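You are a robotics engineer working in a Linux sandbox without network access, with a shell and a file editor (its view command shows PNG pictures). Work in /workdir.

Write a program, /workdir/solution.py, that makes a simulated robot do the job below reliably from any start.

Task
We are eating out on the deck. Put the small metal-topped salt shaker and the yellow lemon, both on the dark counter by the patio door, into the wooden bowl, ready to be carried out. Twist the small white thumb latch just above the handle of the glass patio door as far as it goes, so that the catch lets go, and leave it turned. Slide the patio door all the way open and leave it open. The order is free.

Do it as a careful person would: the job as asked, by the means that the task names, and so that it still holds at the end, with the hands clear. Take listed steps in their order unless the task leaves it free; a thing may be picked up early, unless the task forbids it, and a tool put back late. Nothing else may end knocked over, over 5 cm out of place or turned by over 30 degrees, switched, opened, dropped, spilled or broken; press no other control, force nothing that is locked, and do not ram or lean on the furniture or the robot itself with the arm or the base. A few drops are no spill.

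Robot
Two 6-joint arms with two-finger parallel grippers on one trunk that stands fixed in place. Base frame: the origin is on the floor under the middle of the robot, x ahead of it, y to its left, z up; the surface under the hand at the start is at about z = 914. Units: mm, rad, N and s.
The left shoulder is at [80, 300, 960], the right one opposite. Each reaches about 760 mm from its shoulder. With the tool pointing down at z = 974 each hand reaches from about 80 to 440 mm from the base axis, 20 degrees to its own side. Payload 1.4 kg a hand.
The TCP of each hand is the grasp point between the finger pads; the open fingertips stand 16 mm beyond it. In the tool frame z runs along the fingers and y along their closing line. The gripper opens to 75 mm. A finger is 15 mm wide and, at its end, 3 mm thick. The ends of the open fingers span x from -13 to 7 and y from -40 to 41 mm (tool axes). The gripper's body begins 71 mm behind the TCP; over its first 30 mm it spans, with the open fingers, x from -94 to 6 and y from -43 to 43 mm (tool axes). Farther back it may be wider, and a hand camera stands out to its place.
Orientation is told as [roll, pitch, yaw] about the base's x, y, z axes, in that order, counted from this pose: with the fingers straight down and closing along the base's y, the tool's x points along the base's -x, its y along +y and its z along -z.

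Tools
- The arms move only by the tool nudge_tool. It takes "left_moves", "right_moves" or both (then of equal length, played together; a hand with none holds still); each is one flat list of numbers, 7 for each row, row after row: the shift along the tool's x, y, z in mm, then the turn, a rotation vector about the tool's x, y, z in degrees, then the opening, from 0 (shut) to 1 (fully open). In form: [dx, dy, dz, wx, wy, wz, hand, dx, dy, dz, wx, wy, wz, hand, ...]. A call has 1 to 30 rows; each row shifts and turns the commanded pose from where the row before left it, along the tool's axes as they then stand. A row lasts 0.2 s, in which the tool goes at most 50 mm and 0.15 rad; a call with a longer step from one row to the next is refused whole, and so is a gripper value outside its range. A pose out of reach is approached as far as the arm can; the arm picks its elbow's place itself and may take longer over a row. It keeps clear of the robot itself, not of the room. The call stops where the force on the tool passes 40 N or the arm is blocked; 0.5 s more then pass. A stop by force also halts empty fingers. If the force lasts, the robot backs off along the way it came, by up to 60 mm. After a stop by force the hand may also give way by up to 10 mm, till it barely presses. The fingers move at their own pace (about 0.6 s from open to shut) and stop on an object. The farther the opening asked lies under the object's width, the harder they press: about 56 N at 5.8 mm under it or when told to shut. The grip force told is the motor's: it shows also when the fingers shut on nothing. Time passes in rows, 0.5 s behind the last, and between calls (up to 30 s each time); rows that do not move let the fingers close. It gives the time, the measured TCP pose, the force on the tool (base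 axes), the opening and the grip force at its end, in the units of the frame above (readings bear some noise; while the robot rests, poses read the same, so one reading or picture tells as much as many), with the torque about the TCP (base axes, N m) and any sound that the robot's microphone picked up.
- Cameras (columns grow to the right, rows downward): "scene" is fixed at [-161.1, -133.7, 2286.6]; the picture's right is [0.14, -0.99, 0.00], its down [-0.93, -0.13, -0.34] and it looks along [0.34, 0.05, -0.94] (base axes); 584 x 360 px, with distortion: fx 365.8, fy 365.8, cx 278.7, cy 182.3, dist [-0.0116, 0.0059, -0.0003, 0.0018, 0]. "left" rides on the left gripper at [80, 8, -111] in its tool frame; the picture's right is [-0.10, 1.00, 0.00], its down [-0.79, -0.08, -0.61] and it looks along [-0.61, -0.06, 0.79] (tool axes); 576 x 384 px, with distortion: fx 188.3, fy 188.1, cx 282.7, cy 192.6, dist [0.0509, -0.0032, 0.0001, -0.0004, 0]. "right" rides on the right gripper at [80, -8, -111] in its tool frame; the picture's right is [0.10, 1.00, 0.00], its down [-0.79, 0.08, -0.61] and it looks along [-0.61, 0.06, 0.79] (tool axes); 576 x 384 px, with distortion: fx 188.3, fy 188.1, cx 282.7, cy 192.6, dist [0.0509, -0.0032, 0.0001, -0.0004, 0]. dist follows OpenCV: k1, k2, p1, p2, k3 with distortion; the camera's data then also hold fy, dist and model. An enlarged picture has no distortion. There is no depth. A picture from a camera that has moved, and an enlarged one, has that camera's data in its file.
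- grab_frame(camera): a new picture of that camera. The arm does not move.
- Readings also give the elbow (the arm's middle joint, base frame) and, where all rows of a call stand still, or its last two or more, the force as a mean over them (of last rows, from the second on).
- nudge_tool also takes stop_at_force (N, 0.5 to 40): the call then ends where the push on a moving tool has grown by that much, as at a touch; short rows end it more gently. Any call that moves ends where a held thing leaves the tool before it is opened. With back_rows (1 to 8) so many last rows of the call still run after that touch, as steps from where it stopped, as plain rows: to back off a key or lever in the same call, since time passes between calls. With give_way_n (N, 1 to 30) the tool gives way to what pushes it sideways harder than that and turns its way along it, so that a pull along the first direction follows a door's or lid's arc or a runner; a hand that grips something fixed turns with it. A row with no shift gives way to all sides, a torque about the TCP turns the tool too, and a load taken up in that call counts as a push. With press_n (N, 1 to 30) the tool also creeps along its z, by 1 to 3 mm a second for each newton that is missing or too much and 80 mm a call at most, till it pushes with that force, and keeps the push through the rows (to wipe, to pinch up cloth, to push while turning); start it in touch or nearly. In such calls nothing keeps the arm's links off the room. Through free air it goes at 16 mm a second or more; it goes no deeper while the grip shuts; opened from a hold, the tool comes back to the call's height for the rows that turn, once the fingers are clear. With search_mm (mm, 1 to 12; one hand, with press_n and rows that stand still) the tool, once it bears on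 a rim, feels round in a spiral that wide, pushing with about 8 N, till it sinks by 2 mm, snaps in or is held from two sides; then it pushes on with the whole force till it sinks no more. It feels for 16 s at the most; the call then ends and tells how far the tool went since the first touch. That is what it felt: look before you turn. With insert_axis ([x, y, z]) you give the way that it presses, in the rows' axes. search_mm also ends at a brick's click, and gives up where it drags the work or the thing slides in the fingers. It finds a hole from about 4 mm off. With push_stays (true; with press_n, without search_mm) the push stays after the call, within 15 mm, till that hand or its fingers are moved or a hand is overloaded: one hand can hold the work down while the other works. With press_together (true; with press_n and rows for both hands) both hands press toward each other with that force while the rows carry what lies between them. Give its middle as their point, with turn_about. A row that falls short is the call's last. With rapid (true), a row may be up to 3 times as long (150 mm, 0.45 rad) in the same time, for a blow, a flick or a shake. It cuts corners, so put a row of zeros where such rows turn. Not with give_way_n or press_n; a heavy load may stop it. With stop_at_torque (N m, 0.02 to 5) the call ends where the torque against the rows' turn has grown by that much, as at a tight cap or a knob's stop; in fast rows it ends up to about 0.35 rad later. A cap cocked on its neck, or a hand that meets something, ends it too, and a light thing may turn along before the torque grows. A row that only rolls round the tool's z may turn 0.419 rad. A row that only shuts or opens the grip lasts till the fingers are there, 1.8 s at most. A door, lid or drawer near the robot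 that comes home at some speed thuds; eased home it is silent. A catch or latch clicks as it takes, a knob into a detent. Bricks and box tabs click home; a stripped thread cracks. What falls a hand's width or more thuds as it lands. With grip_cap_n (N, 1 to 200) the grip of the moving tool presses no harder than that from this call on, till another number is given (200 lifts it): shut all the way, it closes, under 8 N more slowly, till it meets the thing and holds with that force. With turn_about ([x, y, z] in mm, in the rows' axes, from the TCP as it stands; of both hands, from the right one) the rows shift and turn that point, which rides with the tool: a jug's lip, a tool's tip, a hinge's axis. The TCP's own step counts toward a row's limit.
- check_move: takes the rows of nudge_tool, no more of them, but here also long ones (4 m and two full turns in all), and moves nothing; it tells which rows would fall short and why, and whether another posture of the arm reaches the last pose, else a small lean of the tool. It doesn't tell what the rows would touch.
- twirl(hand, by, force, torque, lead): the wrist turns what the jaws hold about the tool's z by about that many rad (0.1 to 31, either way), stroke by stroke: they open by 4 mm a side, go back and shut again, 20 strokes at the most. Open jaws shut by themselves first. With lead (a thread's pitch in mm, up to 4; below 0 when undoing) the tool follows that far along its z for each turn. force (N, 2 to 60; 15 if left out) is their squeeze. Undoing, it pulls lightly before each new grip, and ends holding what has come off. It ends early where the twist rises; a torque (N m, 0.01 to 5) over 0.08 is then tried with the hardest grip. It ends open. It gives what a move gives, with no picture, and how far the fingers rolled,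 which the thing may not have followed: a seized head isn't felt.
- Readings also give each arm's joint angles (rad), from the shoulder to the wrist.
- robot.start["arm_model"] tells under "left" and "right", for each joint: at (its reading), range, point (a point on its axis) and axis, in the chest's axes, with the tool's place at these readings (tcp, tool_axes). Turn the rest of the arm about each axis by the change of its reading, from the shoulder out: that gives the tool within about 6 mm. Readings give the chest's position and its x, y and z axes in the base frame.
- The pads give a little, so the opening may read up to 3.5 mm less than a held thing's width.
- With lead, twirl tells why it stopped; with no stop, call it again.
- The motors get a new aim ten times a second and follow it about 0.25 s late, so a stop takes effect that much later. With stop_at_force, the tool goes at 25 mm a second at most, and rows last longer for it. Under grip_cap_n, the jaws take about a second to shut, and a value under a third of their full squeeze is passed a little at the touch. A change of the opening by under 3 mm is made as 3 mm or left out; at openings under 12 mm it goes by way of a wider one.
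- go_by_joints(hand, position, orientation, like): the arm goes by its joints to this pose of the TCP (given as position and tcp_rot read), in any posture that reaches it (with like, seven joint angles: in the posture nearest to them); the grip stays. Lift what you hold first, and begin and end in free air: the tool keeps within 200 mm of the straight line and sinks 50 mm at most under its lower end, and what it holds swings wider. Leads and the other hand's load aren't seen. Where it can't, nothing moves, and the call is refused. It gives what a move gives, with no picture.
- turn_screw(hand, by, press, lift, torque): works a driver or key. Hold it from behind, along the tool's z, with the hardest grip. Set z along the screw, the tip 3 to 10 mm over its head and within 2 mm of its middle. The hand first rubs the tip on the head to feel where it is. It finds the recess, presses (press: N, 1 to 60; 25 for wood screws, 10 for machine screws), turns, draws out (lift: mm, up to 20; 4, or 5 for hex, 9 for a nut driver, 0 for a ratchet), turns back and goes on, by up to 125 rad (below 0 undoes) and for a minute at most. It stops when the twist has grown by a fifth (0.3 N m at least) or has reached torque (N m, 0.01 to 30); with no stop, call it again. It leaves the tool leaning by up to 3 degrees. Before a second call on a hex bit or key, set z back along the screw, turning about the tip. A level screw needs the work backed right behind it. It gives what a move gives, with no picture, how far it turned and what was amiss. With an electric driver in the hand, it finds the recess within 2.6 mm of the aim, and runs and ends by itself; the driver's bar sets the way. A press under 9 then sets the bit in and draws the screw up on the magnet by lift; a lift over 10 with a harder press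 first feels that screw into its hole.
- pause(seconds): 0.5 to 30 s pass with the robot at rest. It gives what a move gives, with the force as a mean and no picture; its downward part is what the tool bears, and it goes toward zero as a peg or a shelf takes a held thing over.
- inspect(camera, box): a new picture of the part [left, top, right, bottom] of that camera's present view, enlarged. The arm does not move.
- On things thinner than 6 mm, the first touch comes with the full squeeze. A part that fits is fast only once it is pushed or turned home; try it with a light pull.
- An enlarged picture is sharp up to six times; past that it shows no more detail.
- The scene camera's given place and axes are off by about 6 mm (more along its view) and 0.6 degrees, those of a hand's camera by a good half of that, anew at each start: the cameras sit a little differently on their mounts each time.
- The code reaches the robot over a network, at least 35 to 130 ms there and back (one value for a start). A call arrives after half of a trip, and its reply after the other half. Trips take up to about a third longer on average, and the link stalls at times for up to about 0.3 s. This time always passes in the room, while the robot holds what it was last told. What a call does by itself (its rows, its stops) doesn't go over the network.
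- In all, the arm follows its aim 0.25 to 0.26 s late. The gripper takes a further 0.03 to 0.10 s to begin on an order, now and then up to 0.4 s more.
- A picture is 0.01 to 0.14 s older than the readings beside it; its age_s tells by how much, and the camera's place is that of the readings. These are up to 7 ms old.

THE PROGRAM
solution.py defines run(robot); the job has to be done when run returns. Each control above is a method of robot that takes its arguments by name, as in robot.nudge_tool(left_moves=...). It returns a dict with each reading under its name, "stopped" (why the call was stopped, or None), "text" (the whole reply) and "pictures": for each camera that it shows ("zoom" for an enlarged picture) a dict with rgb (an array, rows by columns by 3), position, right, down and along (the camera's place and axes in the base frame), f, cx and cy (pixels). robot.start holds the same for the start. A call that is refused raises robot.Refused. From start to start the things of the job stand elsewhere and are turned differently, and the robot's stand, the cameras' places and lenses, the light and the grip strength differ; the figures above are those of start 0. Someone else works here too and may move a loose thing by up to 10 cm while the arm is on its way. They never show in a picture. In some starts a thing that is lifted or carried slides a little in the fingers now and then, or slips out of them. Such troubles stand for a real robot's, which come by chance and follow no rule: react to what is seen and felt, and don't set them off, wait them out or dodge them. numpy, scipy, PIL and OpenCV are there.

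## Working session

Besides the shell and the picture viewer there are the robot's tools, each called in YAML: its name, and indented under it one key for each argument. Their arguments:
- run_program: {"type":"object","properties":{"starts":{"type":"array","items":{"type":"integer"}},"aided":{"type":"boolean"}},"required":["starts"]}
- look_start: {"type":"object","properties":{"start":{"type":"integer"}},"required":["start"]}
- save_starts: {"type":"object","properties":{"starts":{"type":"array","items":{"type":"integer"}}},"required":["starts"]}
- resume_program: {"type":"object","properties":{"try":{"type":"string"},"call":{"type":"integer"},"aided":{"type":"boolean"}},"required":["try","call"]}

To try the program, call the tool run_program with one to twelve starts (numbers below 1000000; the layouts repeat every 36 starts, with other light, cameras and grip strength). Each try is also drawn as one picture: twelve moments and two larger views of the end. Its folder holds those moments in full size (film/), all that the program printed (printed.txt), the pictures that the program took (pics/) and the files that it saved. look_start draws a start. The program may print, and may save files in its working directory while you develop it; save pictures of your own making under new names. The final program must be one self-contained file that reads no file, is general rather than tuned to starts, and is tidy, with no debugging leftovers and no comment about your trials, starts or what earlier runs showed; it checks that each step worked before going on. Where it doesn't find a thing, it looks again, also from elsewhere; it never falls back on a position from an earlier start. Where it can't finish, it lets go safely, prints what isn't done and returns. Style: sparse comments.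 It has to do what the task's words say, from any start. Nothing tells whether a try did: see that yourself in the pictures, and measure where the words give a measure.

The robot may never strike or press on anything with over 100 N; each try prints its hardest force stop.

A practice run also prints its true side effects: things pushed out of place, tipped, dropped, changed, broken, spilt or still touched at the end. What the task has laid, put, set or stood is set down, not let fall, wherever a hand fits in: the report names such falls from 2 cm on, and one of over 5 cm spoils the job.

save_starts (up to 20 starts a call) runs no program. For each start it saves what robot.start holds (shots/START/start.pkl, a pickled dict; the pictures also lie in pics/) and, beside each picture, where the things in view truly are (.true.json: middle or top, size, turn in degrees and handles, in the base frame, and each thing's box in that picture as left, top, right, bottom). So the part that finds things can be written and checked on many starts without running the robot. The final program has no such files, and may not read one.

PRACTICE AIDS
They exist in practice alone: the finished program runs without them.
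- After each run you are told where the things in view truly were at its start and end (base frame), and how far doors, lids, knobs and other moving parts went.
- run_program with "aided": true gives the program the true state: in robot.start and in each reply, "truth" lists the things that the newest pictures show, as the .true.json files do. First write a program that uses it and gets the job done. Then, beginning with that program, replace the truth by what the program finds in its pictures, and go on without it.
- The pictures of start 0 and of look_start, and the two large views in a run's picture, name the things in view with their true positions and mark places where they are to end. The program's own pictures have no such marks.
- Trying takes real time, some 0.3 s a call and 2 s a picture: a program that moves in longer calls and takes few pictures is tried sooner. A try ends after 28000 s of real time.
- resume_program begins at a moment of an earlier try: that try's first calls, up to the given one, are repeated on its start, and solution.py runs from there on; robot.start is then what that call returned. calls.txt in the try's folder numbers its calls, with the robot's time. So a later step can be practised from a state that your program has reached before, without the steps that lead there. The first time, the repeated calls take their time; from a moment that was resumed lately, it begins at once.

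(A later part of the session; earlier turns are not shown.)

run_program:
  starts: [0,2,4,9,10,17,18,21,26,27,33,37]
  aided: true

```text
start 0: the program ran to its end; ended at 42 s after 34 calls; force stops 0; side effects: patio door was not taken as far as it goes; picture: runs/041_start0/film.png
truly, at the start (base frame, mm): salt shaker middle [359.0, -577.0, 958.0], turned -38.0 degrees; wooden bowl middle [131.0, -691.0, 970.0], turned 84.0 degrees; lemon middle [406.0, -753.0, 942.0], turned -28.0 degrees; patio door latch middle [621.0, -102.0, 1132.0], turned to -0.0 degrees (shut 0.0, open 50.0); patio door middle [648.0, 297.0, 993.0], slid to 0.0 (shut 0.0, open 740.0); tumbler middle [300.0, -818.0, 960.0], turned -90.0 degrees; top counter drawer middle [203.0, -827.0, 802.0], slid to 0.0 (shut 0.0, open 400.0)
truly, at the end (base frame, mm): salt shaker middle [359.0, -577.0, 958.0], turned -38.0 degrees; wooden bowl middle [131.0, -691.0, 970.0], turned 84.0 degrees; lemon middle [406.0, -753.0, 942.0], turned -28.0 degrees; patio door latch middle [621.0, -102.0, 1132.0], turned to -0.0 degrees (shut 0.0, open 50.0); patio door middle [648.0, 297.0, 993.0], slid to 0.0 (shut 0.0, open 740.0)
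truly, parts that move: patio door latch turns from 0 (shut) to 50 (open) degrees: -0 at the start, -0 to -0 on the way, -0 at the end; patio door slides from 0 (shut) to 740 (open) mm: 0 at the start, 0 to 0 on the way, 0 at the end; top counter drawer slides from 0 (shut) to 400 (open) mm: 0 at the start, 0 to 0 on the way, 0 at the end; fan wall switch turns from -6 (shut) to 6 (open) degrees: 6 at the start, 6 to 6 on the way, 6 at the end; counter light switch turns from -6 (shut) to 6 (open) degrees: 6 at the start, 6 to 6 on the way, 6 at the end

start 2: the program ran to its end; ended at 44 s after 34 calls; force stops 0; side effects: patio door was not taken as far as it goes; picture: runs/041_start2/film.png
truly, at the start (base frame, mm): salt shaker middle [431.0, -607.0, 958.0], turned -53.0 degrees; wooden bowl middle [187.0, -656.0, 970.0], turned 88.0 degrees; lemon middle [476.0, -781.0, 942.0], turned 85.0 degrees; patio door latch middle [721.0, -152.0, 1132.0], turned to -0.0 degrees (shut 0.0, open 50.0); patio door middle [748.0, 247.0, 993.0], slid to 0.0 (shut 0.0, open 740.0)
truly, at the end (base frame, mm): salt shaker middle [431.0, -607.0, 958.0], turned -53.0 degrees; wooden bowl middle [187.0, -656.0, 970.0], turned 88.0 degrees; lemon middle [476.0, -781.0, 942.0], turned 85.0 degrees; patio door latch middle [721.0, -152.0, 1132.0], turned to -0.0 degrees (shut 0.0, open 50.0); patio door middle [748.0, 247.0, 993.0], slid to 0.0 (shut 0.0, open 740.0)
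truly, parts that move: patio door latch turns from 0 (shut) to 50 (open) degrees: -0 at the start, -0 to -0 on the way, -0 at the end; patio door slides from 0 (shut) to 740 (open) mm: 0 at the start, 0 to 0 on the way, 0 at the end; top counter drawer slides from 0 (shut) to 400 (open) mm: 0 at the start, 0 to 0 on the way, 0 at the end; fan wall switch turns from -6 (shut) to 6 (open) degrees: 6 at the start, 6 to 6 on the way, 6 at the end; counter light switch turns from -6 (shut) to 6 (open) degrees: 6 at the start, 6 to 6 on the way, 6 at the end

start 4: the program ran to its end; ended at 44 s after 34 calls; force stops 0; side effects: patio door was not taken as far as it goes; picture: runs/041_start4/film.png
truly, at the start (base frame, mm): salt shaker middle [383.0, -540.0, 958.0], turned -157.0 degrees; wooden bowl middle [166.0, -670.0, 970.0], turned 48.0 degrees; lemon middle [413.0, -734.0, 942.0], turned -18.0 degrees; patio door latch middle [671.0, -102.0, 1132.0], turned to -0.0 degrees (shut 0.0, open 50.0); patio door middle [698.0, 297.0, 993.0], slid to 0.0 (shut 0.0, open 740.0)
truly, at the end (base frame, mm): salt shaker middle [383.0, -540.0, 958.0], turned -157.0 degrees; wooden bowl middle [166.0, -670.0, 970.0], turned 48.0 degrees; lemon middle [413.0, -734.0, 942.0], turned -18.0 degrees; patio door latch middle [671.0, -102.0, 1132.0], turned to -0.0 degrees (shut 0.0, open 50.0); patio door middle [698.0, 297.0, 993.0], slid to 0.0 (shut 0.0, open 740.0)
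truly, parts that move: patio door latch turns from 0 (shut) to 50 (open) degrees: -0 at the start, -0 to -0 on the way, -0 at the end; patio door slides from 0 (shut) to 740 (open) mm: 0 at the start, 0 to 0 on the way, 0 at the end; top counter drawer slides from 0 (shut) to 400 (open) mm: 0 at the start, 0 to 0 on the way, 0 at the end; fan wall switch turns from -6 (shut) to 6 (open) degrees: 6 at the start, 6 to 6 on the way, 6 at the end; counter light switch turns from -6 (shut) to 6 (open) degrees: 6 at the start, 6 to 6 on the way, 6 at the end

start 9: the program ran to its end; ended at 38 s after 31 calls; force stops 0; side effects: patio door was not taken as far as it goes; picture: runs/041_start9/film.png
truly, at the start (base frame, mm): salt shaker middle [405.0, -635.0, 958.0], turned 87.0 degrees; wooden bowl middle [185.0, -666.0, 970.0], turned -115.0 degrees; lemon middle [438.0, -712.0, 942.0], turned 14.0 degrees; patio door latch middle [671.0, -152.0, 1132.0], turned to -0.0 degrees (shut 0.0, open 50.0); patio door middle [698.0, 247.0, 993.0], slid to 0.0 (shut 0.0, open 740.0)
truly, at the end (base frame, mm): salt shaker middle [567.0, -562.0, 933.0], turned 40.0 degrees; wooden bowl middle [185.0, -666.0, 970.0], turned -115.0 degrees; lemon middle [447.0, -722.0, 942.0], turned 17.0 degrees; patio door latch middle [671.0, -152.0, 1132.0], turned to -0.0 degrees (shut 0.0, open 50.0); patio door middle [698.0, 247.0, 993.0], slid to 0.0 (shut 0.0, open 740.0)
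truly, parts that move: patio door latch turns from 0 (shut) to 50 (open) degrees: -0 at the start, -0 to -0 on the way, -0 at the end; patio door slides from 0 (shut) to 740 (open) mm: 0 at the start, 0 to 0 on the way, 0 at the end; fan wall switch turns from -6 (shut) to 6 (open) degrees: 6 at the start, 6 to 6 on the way, 6 at the end; counter light switch turns from -6 (shut) to 6 (open) degrees: 6 at the start, 6 to 6 on the way, 6 at the end; top counter drawer slides from 0 (shut) to 400 (open) mm: 0 at the start, 0 to 0 on the way, 0 at the end; middle counter drawer slides from 0 (shut) to 400 (open) mm: 0 at the start, 0 to 0 on the way, 0 at the end
lemon 140 unreachable

start 10: the program ran to its end; ended at 41 s after 34 calls; force stops 0; side effects: patio door was not taken as far as it goes; picture: runs/041_start10/film.png
truly, at the start (base frame, mm): salt shaker middle [427.0, -575.0, 958.0], turned 115.0 degrees; wooden bowl middle [160.0, -658.0, 970.0], turned 13.0 degrees; lemon middle [351.0, -738.0, 942.0], turned 111.0 degrees; patio door latch middle [671.0, -102.0, 1132.0], turned to -0.0 degrees (shut 0.0, open 50.0); patio door middle [698.0, 297.0, 993.0], slid to 0.0 (shut 0.0, open 740.0)
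truly, at the end (base frame, mm): salt shaker middle [427.0, -575.0, 958.0], turned 115.0 degrees; wooden bowl middle [160.0, -658.0, 970.0], turned 13.0 degrees; lemon middle [351.0, -738.0, 942.0], turned 111.0 degrees; patio door latch middle [671.0, -102.0, 1132.0], turned to -0.0 degrees (shut 0.0, open 50.0); patio door middle [698.0, 297.0, 993.0], slid to 0.0 (shut 0.0, open 740.0)
truly, parts that move: patio door latch turns from 0 (shut) to 50 (open) degrees: -0 at the start, -0 to -0 on the way, -0 at the end; patio door slides from 0 (shut) to 740 (open) mm: 0 at the start, 0 to 0 on the way, 0 at the end; top counter drawer slides from 0 (shut) to 400 (open) mm: 0 at the start, 0 to 0 on the way, 0 at the end; fan wall switch turns from -6 (shut) to 6 (open) degrees: 6 at the start, 6 to 6 on the way, 6 at the end; counter light switch turns from -6 (shut) to 6 (open) degrees: 6 at the start, 6 to 6 on the way, 6 at the end; middle counter drawer slides from 0 (shut) to 400 (open) mm: 0 at the start, 0 to 0 on the way, 0 at the end

start 17: the program ran to its end; ended at 47 s after 34 calls; force stops 0; side effects: patio door was not taken as far as it goes; picture: runs/041_start17/film.png
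truly, at the start (base frame, mm): salt shaker middle [601.0, -99.0, 958.0], turned 49.0 degrees; wooden bowl middle [515.0, -315.0, 970.0], turned -28.0 degrees; lemon middle [723.0, -201.0, 942.0], turned -114.0 degrees; patio door latch middle [546.0, 402.0, 1132.0], turned to -0.0 degrees (shut 0.0, open 50.0); patio door middle [283.0, 704.0, 993.0], slid to 0.0 (shut 0.0, open 740.0)
truly, at the end (base frame, mm): salt shaker middle [601.0, -99.0, 958.0], turned 49.0 degrees; wooden bowl middle [512.0, -311.0, 970.0], turned -36.0 degrees; lemon middle [723.0, -201.0, 942.0], turned -114.0 degrees; patio door latch middle [546.0, 402.0, 1132.0], turned to -0.0 degrees (shut 0.0, open 50.0); patio door middle [283.0, 704.0, 993.0], slid to 0.0 (shut 0.0, open 740.0); tumbler middle [795.0, -407.0, 960.0], turned -45.0 degrees; top counter drawer middle [763.0, -406.0, 802.0], slid to 0.0 (shut 0.0, open 400.0)
truly, parts that move: patio door latch turns from 0 (shut) to 50 (open) degrees: -0 at the start, -0 to -0 on the way, -0 at the end; patio door slides from 0 (shut) to 740 (open) mm: 0 at the start, 0 to 0 on the way, 0 at the end; top counter drawer slides from 0 (shut) to 400 (open) mm: 0 at the start, 0 to 0 on the way, 0 at the end; fan wall switch turns from -6 (shut) to 6 (open) degrees: 6 at the start, 6 to 6 on the way, 6 at the end; counter light switch turns from -6 (shut) to 6 (open) degrees: 6 at the start, 6 to 6 on the way, 6 at the end

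start 18: the program ran to its end; ended at 47 s after 34 calls; force stops 0; side effects: patio door was not taken as far as it goes; picture: runs/041_start18/film.png
truly, at the start (base frame, mm): salt shaker middle [414.0, -639.0, 958.0], turned 75.0 degrees; wooden bowl middle [218.0, -684.0, 970.0], turned 40.0 degrees; lemon middle [466.0, -733.0, 942.0], turned -138.0 degrees; patio door latch middle [671.0, -102.0, 1132.0], turned to -0.0 degrees (shut 0.0, open 50.0); patio door middle [698.0, 297.0, 993.0], slid to 0.0 (shut 0.0, open 740.0); top counter drawer middle [253.0, -827.0, 802.0], slid to 0.0 (shut 0.0, open 400.0); tumbler middle [350.0, -904.0, 960.0], turned -90.0 degrees
truly, at the end (base frame, mm): salt shaker middle [414.0, -639.0, 958.0], turned 75.0 degrees; wooden bowl middle [218.0, -684.0, 970.0], turned 40.0 degrees; lemon middle [466.0, -733.0, 942.0], turned -138.0 degrees; patio door latch middle [671.0, -102.0, 1132.0], turned to -0.0 degrees (shut 0.0, open 50.0); patio door middle [698.0, 297.0, 993.0], slid to 0.0 (shut 0.0, open 740.0)
truly, parts that move: patio door latch turns from 0 (shut) to 50 (open) degrees: -0 at the start, -0 to -0 on the way, -0 at the end; patio door slides from 0 (shut) to 740 (open) mm: 0 at the start, 0 to 0 on the way, 0 at the end; top counter drawer slides from 0 (shut) to 400 (open) mm: 0 at the start, 0 to 0 on the way, 0 at the end; fan wall switch turns from -6 (shut) to 6 (open) degrees: 6 at the start, 6 to 6 on the way, 6 at the end; counter light switch turns from -6 (shut) to 6 (open) degrees: 6 at the start, 6 to 6 on the way, 6 at the end

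start 21: the program crashed; ended at 16 s after 10 calls; force stops 0; side effects: patio door was not taken as far as it goes; picture: runs/041_start21/film.png
truly, at the start (base frame, mm): salt shaker middle [360.0, -679.0, 958.0], turned 16.0 degrees; wooden bowl middle [212.0, -696.0, 970.0], turned 170.0 degrees; lemon middle [417.0, -794.0, 942.0], turned -35.0 degrees; patio door latch middle [671.0, -152.0, 1132.0], turned to -0.0 degrees (shut 0.0, open 50.0); patio door middle [698.0, 247.0, 993.0], slid to 0.0 (shut 0.0, open 740.0); top counter drawer middle [253.0, -877.0, 802.0], slid to 0.0 (shut 0.0, open 400.0)
truly, at the end (base frame, mm): salt shaker middle [360.0, -679.0, 958.0], turned 16.0 degrees; wooden bowl middle [212.0, -696.0, 970.0], turned 170.0 degrees; lemon middle [417.0, -794.0, 942.0], turned -35.0 degrees; patio door latch middle [671.0, -152.0, 1132.0], turned to -0.0 degrees (shut 0.0, open 50.0); patio door middle [698.0, 247.0, 993.0], slid to 0.0 (shut 0.0, open 740.0); tumbler middle [350.0, -949.0, 960.0], turned -90.0 degrees; top counter drawer middle [253.0, -877.0, 802.0], slid to 0.0 (shut 0.0, open 400.0); fan wall switch middle [633.0, -846.0, 1092.0], turned to 6.0 degrees (shut -6.0, open 6.0); counter light switch middle [633.0, -893.0, 1092.0], turned to 6.0 degrees (shut -6.0, open 6.0)
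truly, parts that move: patio door latch turns from 0 (shut) to 50 (open) degrees: -0 at the start, -0 to -0 on the way, -0 at the end; patio door slides from 0 (shut) to 740 (open) mm: 0 at the start, 0 to 0 on the way, 0 at the end; top counter drawer slides from 0 (shut) to 400 (open) mm: 0 at the start, 0 to 0 on the way, 0 at the end; counter light switch turns from -6 (shut) to 6 (open) degrees: 6 at the start, 6 to 6 on the way, 6 at the end; fan wall switch turns from -6 (shut) to 6 (open) degrees: 6 at the start, 6 to 6 on the way, 6 at the end
shaker 140 unreachable
Traceback (most recent call last):
  File "solution.py", line 581, in run
    if back == 140: route(right, room, list(th.values()), q, R)
                    ~~~~~^^^^^^^^^^^^^^^^^^^^^^^^^^^^^^^^^^^^^^
  File "solution.py", line 303, in route
    return arm.through([*max(ways, key=room_left), goal], **options)
           ~~~~~~~~~~~^^^^^^^^^^^^^^^^^^^^^^^^^^^^^^^^^^^^^^^^^^^^^^
  File "solution.py", line 131, in through
    return self.play([pose for a, b in zip(postures, postures[1:]) for pose in self.joint_path(a, b, step)], **options)
                                                                               ~~~~~~~~~~~~~~~^^^^^^^^^^^^
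  File "solution.py", line 127, in joint_path
    raise Failed('a pose is out of reach')
<run_path>.Failed: a pose is out of reach

start 26: the program ran to its end; ended at 43 s after 32 calls; force stops 0; side effects: patio door was not taken as far as it goes; picture: runs/041_start26/film.png
truly, at the start (base frame, mm): salt shaker middle [329.0, -541.0, 958.0], turned -6.0 degrees; wooden bowl middle [45.0, -655.0, 970.0], turned -54.0 degrees; lemon middle [258.0, -688.0, 942.0], turned -133.0 degrees; patio door latch middle [571.0, -102.0, 1132.0], turned to -0.0 degrees (shut 0.0, open 50.0); patio door middle [598.0, 297.0, 993.0], slid to 0.0 (shut 0.0, open 740.0); tumbler middle [197.0, -850.0, 960.0], turned -90.0 degrees; top counter drawer middle [153.0, -827.0, 802.0], slid to 0.0 (shut 0.0, open 400.0)
truly, at the end (base frame, mm): salt shaker middle [329.0, -541.0, 958.0], turned -6.0 degrees; wooden bowl middle [45.0, -655.0, 970.0], turned -54.0 degrees; lemon middle [258.0, -688.0, 942.0], turned -133.0 degrees; patio door latch middle [571.0, -102.0, 1132.0], turned to -0.0 degrees (shut 0.0, open 50.0); patio door middle [598.0, 297.0, 993.0], slid to 0.0 (shut 0.0, open 740.0)
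truly, parts that move: patio door latch turns from 0 (shut) to 50 (open) degrees: -0 at the start, -0 to -0 on the way, -0 at the end; patio door slides from 0 (shut) to 740 (open) mm: 0 at the start, 0 to 0 on the way, 0 at the end; top counter drawer slides from 0 (shut) to 400 (open) mm: 0 at the start, 0 to 0 on the way, 0 at the end; fan wall switch turns from -6 (shut) to 6 (open) degrees: 6 at the start, 6 to 6 on the way, 6 at the end; counter light switch turns from -6 (shut) to 6 (open) degrees: 6 at the start, 6 to 6 on the way, 6 at the end
lemon 140 unreachable

start 27: the program ran to its end; ended at 41 s after 34 calls; force stops 0; side effects: patio door was not taken as far as it goes; picture: runs/041_start27/film.png
truly, at the start (base frame, mm): salt shaker middle [381.0, -637.0, 958.0], turned 95.0 degrees; wooden bowl middle [158.0, -678.0, 970.0], turned 133.0 degrees; lemon middle [375.0, -726.0, 942.0], turned 99.0 degrees; patio door latch middle [671.0, -102.0, 1132.0], turned to -0.0 degrees (shut 0.0, open 50.0); patio door middle [698.0, 297.0, 993.0], slid to 0.0 (shut 0.0, open 740.0)
truly, at the end (base frame, mm): salt shaker middle [381.0, -637.0, 958.0], turned 95.0 degrees; wooden bowl middle [158.0, -678.0, 970.0], turned 133.0 degrees; lemon middle [375.0, -726.0, 942.0], turned 99.0 degrees; patio door latch middle [671.0, -102.0, 1132.0], turned to -0.0 degrees (shut 0.0, open 50.0); patio door middle [698.0, 297.0, 993.0], slid to 0.0 (shut 0.0, open 740.0)
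truly, parts that move: patio door latch turns from 0 (shut) to 50 (open) degrees: -0 at the start, -0 to -0 on the way, -0 at the end; patio door slides from 0 (shut) to 740 (open) mm: 0 at the start, 0 to 0 on the way, 0 at the end; fan wall switch turns from -6 (shut) to 6 (open) degrees: 6 at the start, 6 to 6 on the way, 6 at the end; counter light switch turns from -6 (shut) to 6 (open) degrees: 6 at the start, 6 to 6 on the way, 6 at the end; top counter drawer slides from 0 (shut) to 400 (open) mm: 0 at the start, 0 to 0 on the way, 0 at the end

start 33: the program ran to its end; ended at 47 s after 34 calls; force stops 0; side effects: patio door was not taken as far as it goes; picture: runs/041_start33/film.png
truly, at the start (base frame, mm): salt shaker middle [427.0, -543.0, 958.0], turned -22.0 degrees; wooden bowl middle [173.0, -704.0, 970.0], turned 58.0 degrees; lemon middle [483.0, -739.0, 942.0], turned -98.0 degrees; patio door latch middle [721.0, -152.0, 1132.0], turned to -0.0 degrees (shut 0.0, open 50.0); patio door middle [748.0, 247.0, 993.0], slid to 0.0 (shut 0.0, open 740.0); top counter drawer middle [303.0, -877.0, 802.0], slid to 0.0 (shut 0.0, open 400.0); tumbler middle [353.0, -900.0, 960.0], turned -90.0 degrees
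truly, at the end (base frame, mm): salt shaker middle [427.0, -543.0, 958.0], turned -22.0 degrees; wooden bowl middle [173.0, -704.0, 970.0], turned 58.0 degrees; lemon middle [483.0, -739.0, 942.0], turned -98.0 degrees; patio door latch middle [721.0, -152.0, 1132.0], turned to -0.0 degrees (shut 0.0, open 50.0); patio door middle [748.0, 247.0, 993.0], slid to 0.0 (shut 0.0, open 740.0)
truly, parts that move: patio door latch turns from 0 (shut) to 50 (open) degrees: -0 at the start, -0 to -0 on the way, -0 at the end; patio door slides from 0 (shut) to 740 (open) mm: 0 at the start, 0 to 0 on the way, 0 at the end; top counter drawer slides from 0 (shut) to 400 (open) mm: 0 at the start, 0 to 0 on the way, 0 at the end; fan wall switch turns from -6 (shut) to 6 (open) degrees: 6 at the start, 6 to 6 on the way, 6 at the end; counter light switch turns from -6 (shut) to 6 (open) degrees: 6 at the start, 6 to 6 on the way, 6 at the end

start 37: the program ran to its end; ended at 44 s after 34 calls; force stops 0; side effects: patio door was not taken as far as it goes; picture: runs/041_start37/film.png
truly, at the start (base frame, mm): salt shaker middle [353.0, -574.0, 958.0], turned 8.0 degrees; wooden bowl middle [189.0, -690.0, 970.0], turned 169.0 degrees; lemon middle [394.0, -708.0, 942.0], turned 116.0 degrees; patio door latch middle [671.0, -102.0, 1132.0], turned to -0.0 degrees (shut 0.0, open 50.0); patio door middle [698.0, 297.0, 993.0], slid to 0.0 (shut 0.0, open 740.0); tumbler middle [310.0, -850.0, 960.0], turned -90.0 degrees
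truly, at the end (base frame, mm): salt shaker middle [353.0, -574.0, 958.0], turned 8.0 degrees; wooden bowl middle [189.0, -690.0, 970.0], turned 169.0 degrees; lemon middle [394.0, -708.0, 942.0], turned 116.0 degrees; patio door latch middle [671.0, -102.0, 1132.0], turned to -0.0 degrees (shut 0.0, open 50.0); patio door middle [698.0, 297.0, 993.0], slid to 0.0 (shut 0.0, open 740.0)
truly, parts that move: patio door latch turns from 0 (shut) to 50 (open) degrees: -0 at the start, -0 to -0 on the way, -0 at the end; patio door slides from 0 (shut) to 740 (open) mm: 0 at the start, 0 to 0 on the way, 0 at the end; fan wall switch turns from -6 (shut) to 6 (open) degrees: 6 at the start, 6 to 6 on the way, 6 at the end; counter light switch turns from -6 (shut) to 6 (open) degrees: 6 at the start, 6 to 6 on the way, 6 at the end
```

```bash
cd /workdir; ls; ls src runs | head -100; wc -l src/*.py
```

```text
avg.py
data.py
kin.py
mont.py
opt_door.py
pics
r1.py
runs
shots
solution.py
src
start0
t1.py
t2.py
t3.py
t4.py
t5.py
t_ik.py
tab.py
v
runs:
002_start1
005_start4
006_start4
007_start4
008_start4
009_start4
010_start4
011_start4
012_start4
013_start4
014_start4
015_start4
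016_start4
017_start4
018_start4
019_start4
020_start4
021_start4
022_start4
023_start4
024_start4
025_start0
025_start10
025_start12
025_start13
025_start2
025_start25
025_start27
025_start35
025_start40
025_start9
026_start0
027_start17
027_start2
027_start4
028_start4
029_start17
029_start2
029_start4
030_start17
030_start29
031_start29
031_start4
032_start29
033_start17
033_start2
033_start4
034_start17
034_start2
034_start26
035_start4
036_start4
037_start4
038_start4
039_start4
040_start17
040_start2
040_start4
041_start0
041_start10
041_start17
041_start18
041_start2
041_start21
041_start26
041_start27
041_start33
041_start37
041_start4
041_start9

src:
a_arm.py
b_plan.py
c_see.py
d_door.py
d_door_old.py
x1.py
x10.py
x11.py
x12.py
x13.py
x14.py
x2.py
x3.py
x4.py
x5.py
x6.py
x7.py
x8.py
x9.py
x_base.py
  170 src/a_arm.py
  133 src/b_plan.py
   81 src/c_see.py
  161 src/d_door.py
  147 src/d_door_old.py
   28 src/x1.py
   27 src/x10.py
   26 src/x11.py
   17 src/x12.py
   22 src/x13.py
   50 src/x14.py
   21 src/x2.py
   39 src/x3.py
   11 src/x4.py
   36 src/x5.py
   20 src/x6.py
   22 src/x7.py
   23 src/x8.py
   26 src/x9.py
   88 src/x_base.py
 1148 total
```

```bash
cd /workdir; cat src/a_arm.py src/b_plan.py
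```

```text
"""Put the salt shaker and the lemon into the bowl, undo the latch and slide the patio door open."""
import contextlib
import warnings

import cv2
import numpy as np
from scipy.ndimage import map_coordinates
from scipy.spatial.transform import Rotation

X, Y, Z = np.eye(3)
FINGERS_DOWN = np.diag([-1.0, 1.0, -1.0])
FULL_OPENING = 75.0

# Arm geometry (mm, rad); joints: turn, shoulder, elbow, wrist pitch, wrist yaw, roll.
HIP, UPPER, FORE, BEND, LINK, HAND, CRANK = 20.0, 264.0, 252.24, 0.24018, 74.0, 166.3, 44.0
LOW = np.array([-2.58, -1.535, 0.035, -1.535, -1.535, -2.059])
HIGH = np.array([2.58, 2.059, 3.054, 1.535, 1.535, 2.059])
STIFFNESS = np.array([80.0, 80.0, 80.0, 10.0, 10.0, 10.0])


class Failed(Exception):
    """A step could not be done."""


def turn(vector):
    return Rotation.from_rotvec(vector).as_matrix()


def turn_between(start, end):
    return Rotation.from_matrix(start.T @ end).as_rotvec()


def norm(vector):
    return np.linalg.norm(vector, axis=-1)


def tool(heading, tilt, roll=0.0):
    """Tool axes for fingers tilted up from straight down towards a heading (degrees)."""
    angles = np.stack(np.broadcast_arrays(heading, np.negative(tilt), np.negative(roll)), -1)
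    return Rotation.from_euler('ZYZ', angles, degrees=True).as_matrix() @ FINGERS_DOWN


class Arm:
    """One arm: its readings, its kinematics and the pose it was last told to hold."""

    def __init__(self, robot, side):
        self.robot, self.side = robot, side
        self.sign = 1 if side == 'right' else -1
        self.base = np.array([60.0, -300.0 * self.sign, 960.0])
        self.read(robot.start)
        self.aim = self.p, self.R
        self.grip = FULL_OPENING

    def read(self, reply):
        def get(name):
            return np.array(reply[f'{self.side}_{name}'], float)

        self.p = get('position')
        self.R = Rotation.from_euler('xyz', get('tcp_rot')).as_matrix() @ FINGERS_DOWN
        q, s = get('joint angles'), self.sign
        self.q = np.array([s * q[0], q[1], q[3], q[4], s * (np.pi / 2 - q[5]), s * q[6]])
        self.force, self.torque = get('ft_force'), get('torque')
        self.opening = float(get('opening'))
        self.stopped, self.text = reply.get('stopped'), reply.get('text', '')

    def ik(self, p, R):
        """Joint angles for TCP poses; NaN where out of reach."""
        x, z = R[..., 0], R[..., 2]
        wrist = p - HAND * z - CRANK * x - self.base
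        heading = np.arctan2(wrist[..., 1], wrist[..., 0])
        c, s = np.cos(heading), np.sin(heading)
        yaw = np.arcsin(np.clip(c * z[..., 1] - s * z[..., 0], -1, 1))
        pitch = np.arctan2(-z[..., 2], c * z[..., 0] + s * z[..., 1])
        out = norm(wrist[..., :2]) - HIP - LINK * np.cos(pitch)
        up = wrist[..., 2] + LINK * np.sin(pitch)
        span = np.hypot(out, up)
        with np.errstate(invalid='ignore'):
            shoulder = np.arctan2(out, up) - np.arccos((UPPER**2 + span**2 - FORE**2) / (2 * UPPER * span))
            elbow = np.pi + BEND - np.arccos((UPPER**2 + FORE**2 - span**2) / (2 * UPPER * FORE))
        under = np.stack([-np.sin(pitch) * c, -np.sin(pitch) * s, -np.cos(pitch)], -1)
        roll = np.arctan2(-(R[..., 1] * under).sum(-1), (x * under).sum(-1))
        return np.stack([heading, shoulder, elbow, pitch - shoulder - elbow + np.pi / 2, yaw, roll], -1)

    def fk(self, q):
        heading, shoulder, elbow, bend, yaw, roll = q
        pitch, fore = shoulder + elbow + bend - np.pi / 2, shoulder + elbow - np.pi / 2 - BEND
        out = HIP + UPPER * np.sin(shoulder) + FORE * np.cos(fore) + LINK * np.cos(pitch)
        up = UPPER * np.cos(shoulder) - FORE * np.sin(fore) - LINK * np.sin(pitch)
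        R = Rotation.from_euler('ZYZ', [heading, pitch, yaw]).as_matrix() @ turn(np.pi / 2 * Y) @ turn(roll * Z)
        return self.base + [out * np.cos(heading), out * np.sin(heading), up] + R @ [CRANK, 0, HAND], R

    def reaches(self, p, R, margin=0.04):
        q = self.ik(p, R)
        return np.all((q > LOW + margin) & (q < HIGH - margin), axis=-1) & (q[..., 2] > 0.55)

    def play(self, poses=(), grip=None, hold=0, **options):
        """Lead the aim through the poses, a row each, then keep it still for some rows."""
        if grip is not None:
            self.grip = float(np.clip(grip, 0, FULL_OPENING))
        poses = list(poses)
        poses += [poses[-1] if poses else self.aim] * hold
        for first in range(0, len(poses), 30):
            rows = []
            for p, R in poses[first:first + 30]:
                shift, twist = self.aim[1].T @ (p - self.aim[0]), np.degrees(turn_between(self.aim[1], R))
                rows += [*np.round(shift, 6), *np.round(twist, 6), self.grip / FULL_OPENING]
                self.aim = p, R
            self.read(self.robot.nudge_tool(**{f'{self.side}_moves': [float(v) for v in rows]}, **options))
            if self.stopped or 'press_n' in options:
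                self.aim = self.p, self.R
            if self.stopped:
                return False
        return True

    def line(self, p, R=None, step=25.0, **options):
        p0, R0 = self.aim
        twist = turn_between(R0, R0 if R is None else R)
        rows = int(np.ceil(max(norm(p - p0) / step, norm(twist) / 0.1, 1)))
        return self.play([(p0 + (p - p0) * k / rows, R0 @ turn(twist * k / rows)) for k in range(1, rows + 1)], **options)

    def joint_path(self, start, end, step):
        """Poses along a straight line in joint space, close enough together to be rows."""
        for rows in range(1, 200):
            poses = [self.fk(start + (end - start) * k / rows) for k in range(rows + 1)]
            if all(norm(b[0] - a[0]) < step and norm(turn_between(a[1], b[1])) < 0.13 for a, b in zip(poses, poses[1:])):
                return poses[1:]
        raise Failed('a pose is out of reach')

    def through(self, postures, step=40.0, **options):
        postures = [self.ik(*self.aim), *postures]
        return self.play([pose for a, b in zip(postures, postures[1:]) for pose in self.joint_path(a, b, step)], **options)

    def sync(self):
        """Make the robot's commanded pose exactly the aim; for free air only."""
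        p, R = self.aim
        q, s = self.ik(p, R), self.sign
        with warnings.catch_warnings():
            warnings.simplefilter('ignore')
            angles = Rotation.from_matrix(R @ FINGERS_DOWN).as_euler('xyz')
        like = [s * q[0], q[1], 0, q[2], q[3], np.pi / 2 - s * q[4], s * q[5]]
        with contextlib.suppress(self.robot.Refused):
            self.read(self.robot.go_by_joints(hand=self.side, position=p.tolist(), orientation=angles.tolist(),
                                              like=[float(v) for v in like]))

    def give(self, q, at):
        """How far each soft joint's aim must lead it, per newton that the hand exerts at a point."""
        p, R = self.fk(q)
        moved = [self.fk(q + step) for step in np.eye(6) * 1e-4]
        levers = np.array([p1 + R1 @ R.T @ (at - p) - at for p1, R1 in moved]) / 1e-4
        return levers / 1000 / STIFFNESS[:, None]

    def folded(self, heading):
        """A drawn-in posture, in which the arm can swing round above the counter and clear of the walls."""
        a = np.radians(heading)
        return self.ik(self.base + [290 * np.cos(a), 290 * np.sin(a), 180], tool(heading, 45))


class Room:
    """The door's frame: origin on the floor under the latch, x into the door, y the way it opens."""

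    def __init__(self, x, y, heading):
        self.origin, self.heading = np.array([x, y, 0.0]), heading
        self.axes = turn(np.radians(heading) * Z)
        self.into, self.along = self.axes[:, 0], self.axes[:, 1]

    def at(self, points):
        return self.origin + np.asarray(points, float) @ self.axes.T

    def local(self, points):
        return (np.asarray(points, float) - self.origin) @ self.axes


COUNTER = 914.0
LEMON_SIZE = np.array([42.0, 29.0, 28.5])
SHAKER_RADIUS, SHAKER_HEIGHT, SHAKER_HOLD = 21.0, 88.0, 66.0
BOWL_FLOOR, BOWL_RIM = 11.0, 111.0
BOWL_WALL = np.array([[0, 7], [36, 7], [53, 16], [66, 35], [85, 108.0]])


def hand_balls(arm, opening):
    """The hand as balls in the tool's frame: x, y, z and radius."""
    balls = []
    for z, heel in [(15, -6), (0, -19), (-15, -29), (-30, -44), (-43, -59), (-55, -92), (-67, -92)]:
        inner, outer = opening / 2 + 1, opening / 2 + 2 + (16 - z) * 0.27
        for side in (-1, 1):
            balls += [[5, side * outer, z, 1], [heel / 2, side * outer, z, 1], [heel, side * inner, z, 1]]
    balls += [[x, y, z, 10] for x in (-84, -44, -4) for y in (-33, 0, 33) for z in (-81, -95)]
    balls += [[-44, 0, -120, 34], [-44, 0, -166, 46], [5, 0, -120, 14], [30, 0, -120, 12], [55, 0, -120, 12]]
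    return np.array(balls + [[80, -8 * arm.sign, -118, 21]], float)


class Thing:
    """A thing on the counter: its middle and, where it has one, its long axis."""

    def __init__(self, kind, middle, axis=Z):
        self.kind, self.middle, self.axis = kind, np.array(middle, float), np.array(axis, float)

    def balls(self):
        spots = {'lemon': [(-26, 16), (-11, 26), (0, 29), (11, 26), (26, 16)], 'shaker': [(-26, 21), (0, 21), (26, 19)]}
        return np.array([[*(self.middle + at * self.axis), radius] for at, radius in spots[self.kind]])

    def distance(self, points):
        offset = points - self.middle
        if self.kind == 'bowl':
            spot = np.stack([norm(offset[..., :2]), offset[..., 2] + BOWL_RIM / 2], -1)[..., None, :] - BOWL_WALL[:-1]
            edges = np.diff(BOWL_WALL, axis=0)
            share = np.clip((spot * edges).sum(-1) / (edges**2).sum(-1), 0, 1)
            return norm(spot - share[..., None] * edges).min(-1) - 4
        balls = self.balls()
        return (norm(points[..., None, :] - balls[:, :3]) - balls[:, 3]).min(-1)


def placed(balls, p, R):
    return p[..., None, :] + np.einsum('...ij,nj->...ni', R, balls[:, :3])


def gap(things, balls, p, R):
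    """Least distance from the hand's balls at each pose to the things."""
    points = placed(balls, p, R)
    return np.min([np.full(p.shape[:-1], 99.0)] + [(t.distance(points) - balls[:, 3]).min(-1) for t in things], axis=0)


def room_gap(room, balls, p, R):
    """Least distance to the counter and its back wall, and to the far end of the counter, where tall things stand."""
    x, y, z = np.moveaxis(room.local(placed(balls, p, R)), -1, 0)
    fixed = np.minimum(z - COUNTER, -45 - x) - balls[:, 3]
    crowded = np.max([y + 685, x + 245, z - COUNTER - 100], axis=0) - balls[:, 3]
    return fixed.min(-1), crowded.min(-1)


def short(have, want):
    return np.maximum(1 - have / want, 0)**2


def strain(arm, p, R):
    """A cost for postures near the joints' ends or at full stretch; infinite out of reach."""
    q = arm.ik(p, R)
    cost = short(np.minimum(q - LOW, HIGH - q), 0.2).sum(-1) + 2 * short(q[..., 2] - 0.5, 0.4) + 0.1 * (q[..., 4:]**2).sum(-1)
    return np.where(arm.reaches(p, R), cost, np.inf)


def heading_of(arm, point):
    return np.degrees(np.arctan2(point[1] - arm.base[1], point[0] - arm.base[0]))


def tools(heading, tilts, rolls):
    grid = np.meshgrid(heading + np.arange(-96, 97, 8.0), tilts, rolls)
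    return tool(*[angles.ravel() for angles in grid])


def best(cost, keep, *arrays):
    order = np.argsort(cost)[:keep]
    order = order[np.isfinite(cost[order])]
    if not len(order):
        raise Failed('no way to reach it')
    return [array[order] for array in (cost, *arrays)]


def hold_point(thing):
    return thing.middle + (SHAKER_HOLD - SHAKER_HEIGHT / 2) * thing.axis * (thing.kind == 'shaker')


def plan_grasp(arm, room, thing, others):
    """The best pose to grip a thing across its long axis, and its cost."""
    R = tools(heading_of(arm, thing.middle), np.arange(8, 73, 4.0), np.arange(-180, 180, 6.0))
    skew, slope = np.degrees(np.arcsin(np.clip(abs(R[:, :, 1] @ np.array([thing.axis, Z]).T), 0, 1))).T
    lean = np.degrees(np.arctan2(R[:, 2, 0], -R[:, 2, 2]))
    cost = (skew / (14 if thing.kind == 'lemon' else 4))**2 + (slope / 25)**2 + ((lean + 30) / 25)**2
    R, cost = np.tile(R, (2, 1, 1)), np.r_[cost, cost + 0.5] + np.tile(np.where(skew < 36, 0, np.inf), 2)
    p = hold_point(thing) - np.repeat([0, 8], len(skew))[:, None] * R[:, :, 2]
    cost, p, R = best(cost + strain(arm, p, R) + strain(arm, p - 70 * R[:, :, 2], R), 1500, p, R)
    balls = hand_balls(arm, FULL_OPENING)
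    way = p - np.array([0, 35, 70])[:, None, None] * R[:, :, 2]
    fixed, crowded = room_gap(room, balls, p, R)
    cost += 12 * short(fixed, 9) + 20 * short(gap(others, balls, way, R).min(0), 24) + np.minimum(4 * short(crowded, 10), 6)
    cost, p, R = best(cost, 1, p, R)
    return p[0], R[0], cost[0]


def route(arm, room, things, p, R, load=None, **options):
    """Go to a pose by the joints, over the things and clear of the walls, by the simplest way that is free."""
    balls = hand_balls(arm, arm.grip)
    if load is not None:
        balls = np.vstack([balls, load.balls()])
    start, goal = arm.ik(*arm.aim), arm.ik(p, R)
    if not np.isfinite(goal).all():
        raise Failed('a pose is out of reach')
    up = np.array([0, -0.22, 0, 0, 0, 0])
    drawn_in = [arm.folded(np.degrees(q[0])) for q in (start, goal)]
    ways = [[], [start + up], [goal + up], [start + up, goal + up], [start + 2 * up, goal + 2 * up], drawn_in,
            [start + up, *drawn_in, goal + up]]

    def room_left(way):
        stops = np.array([start, *way, goal])
        qs = np.concatenate([np.linspace(a, b, 13)[1:] for a, b in zip(stops, stops[1:])])[:-1]
        p, R = map(np.array, zip(*map(arm.fk, qs)))
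        free = np.min([gap(things, balls, p, R), *room_gap(room, balls, p, R)], axis=0)
        wanted = np.minimum(30, ends + 0.15 * np.minimum(norm(p - arm.aim[0]), norm(p - arm.fk(goal)[0])))
        return min((free - wanted).min(), -4)

    p, R = map(np.array, zip(arm.aim, (p, R)))
    ends = np.min([gap(things, balls, p, R), *room_gap(room, balls, p, R)])
    return arm.through([*max(ways, key=room_left), goal], **options)
```

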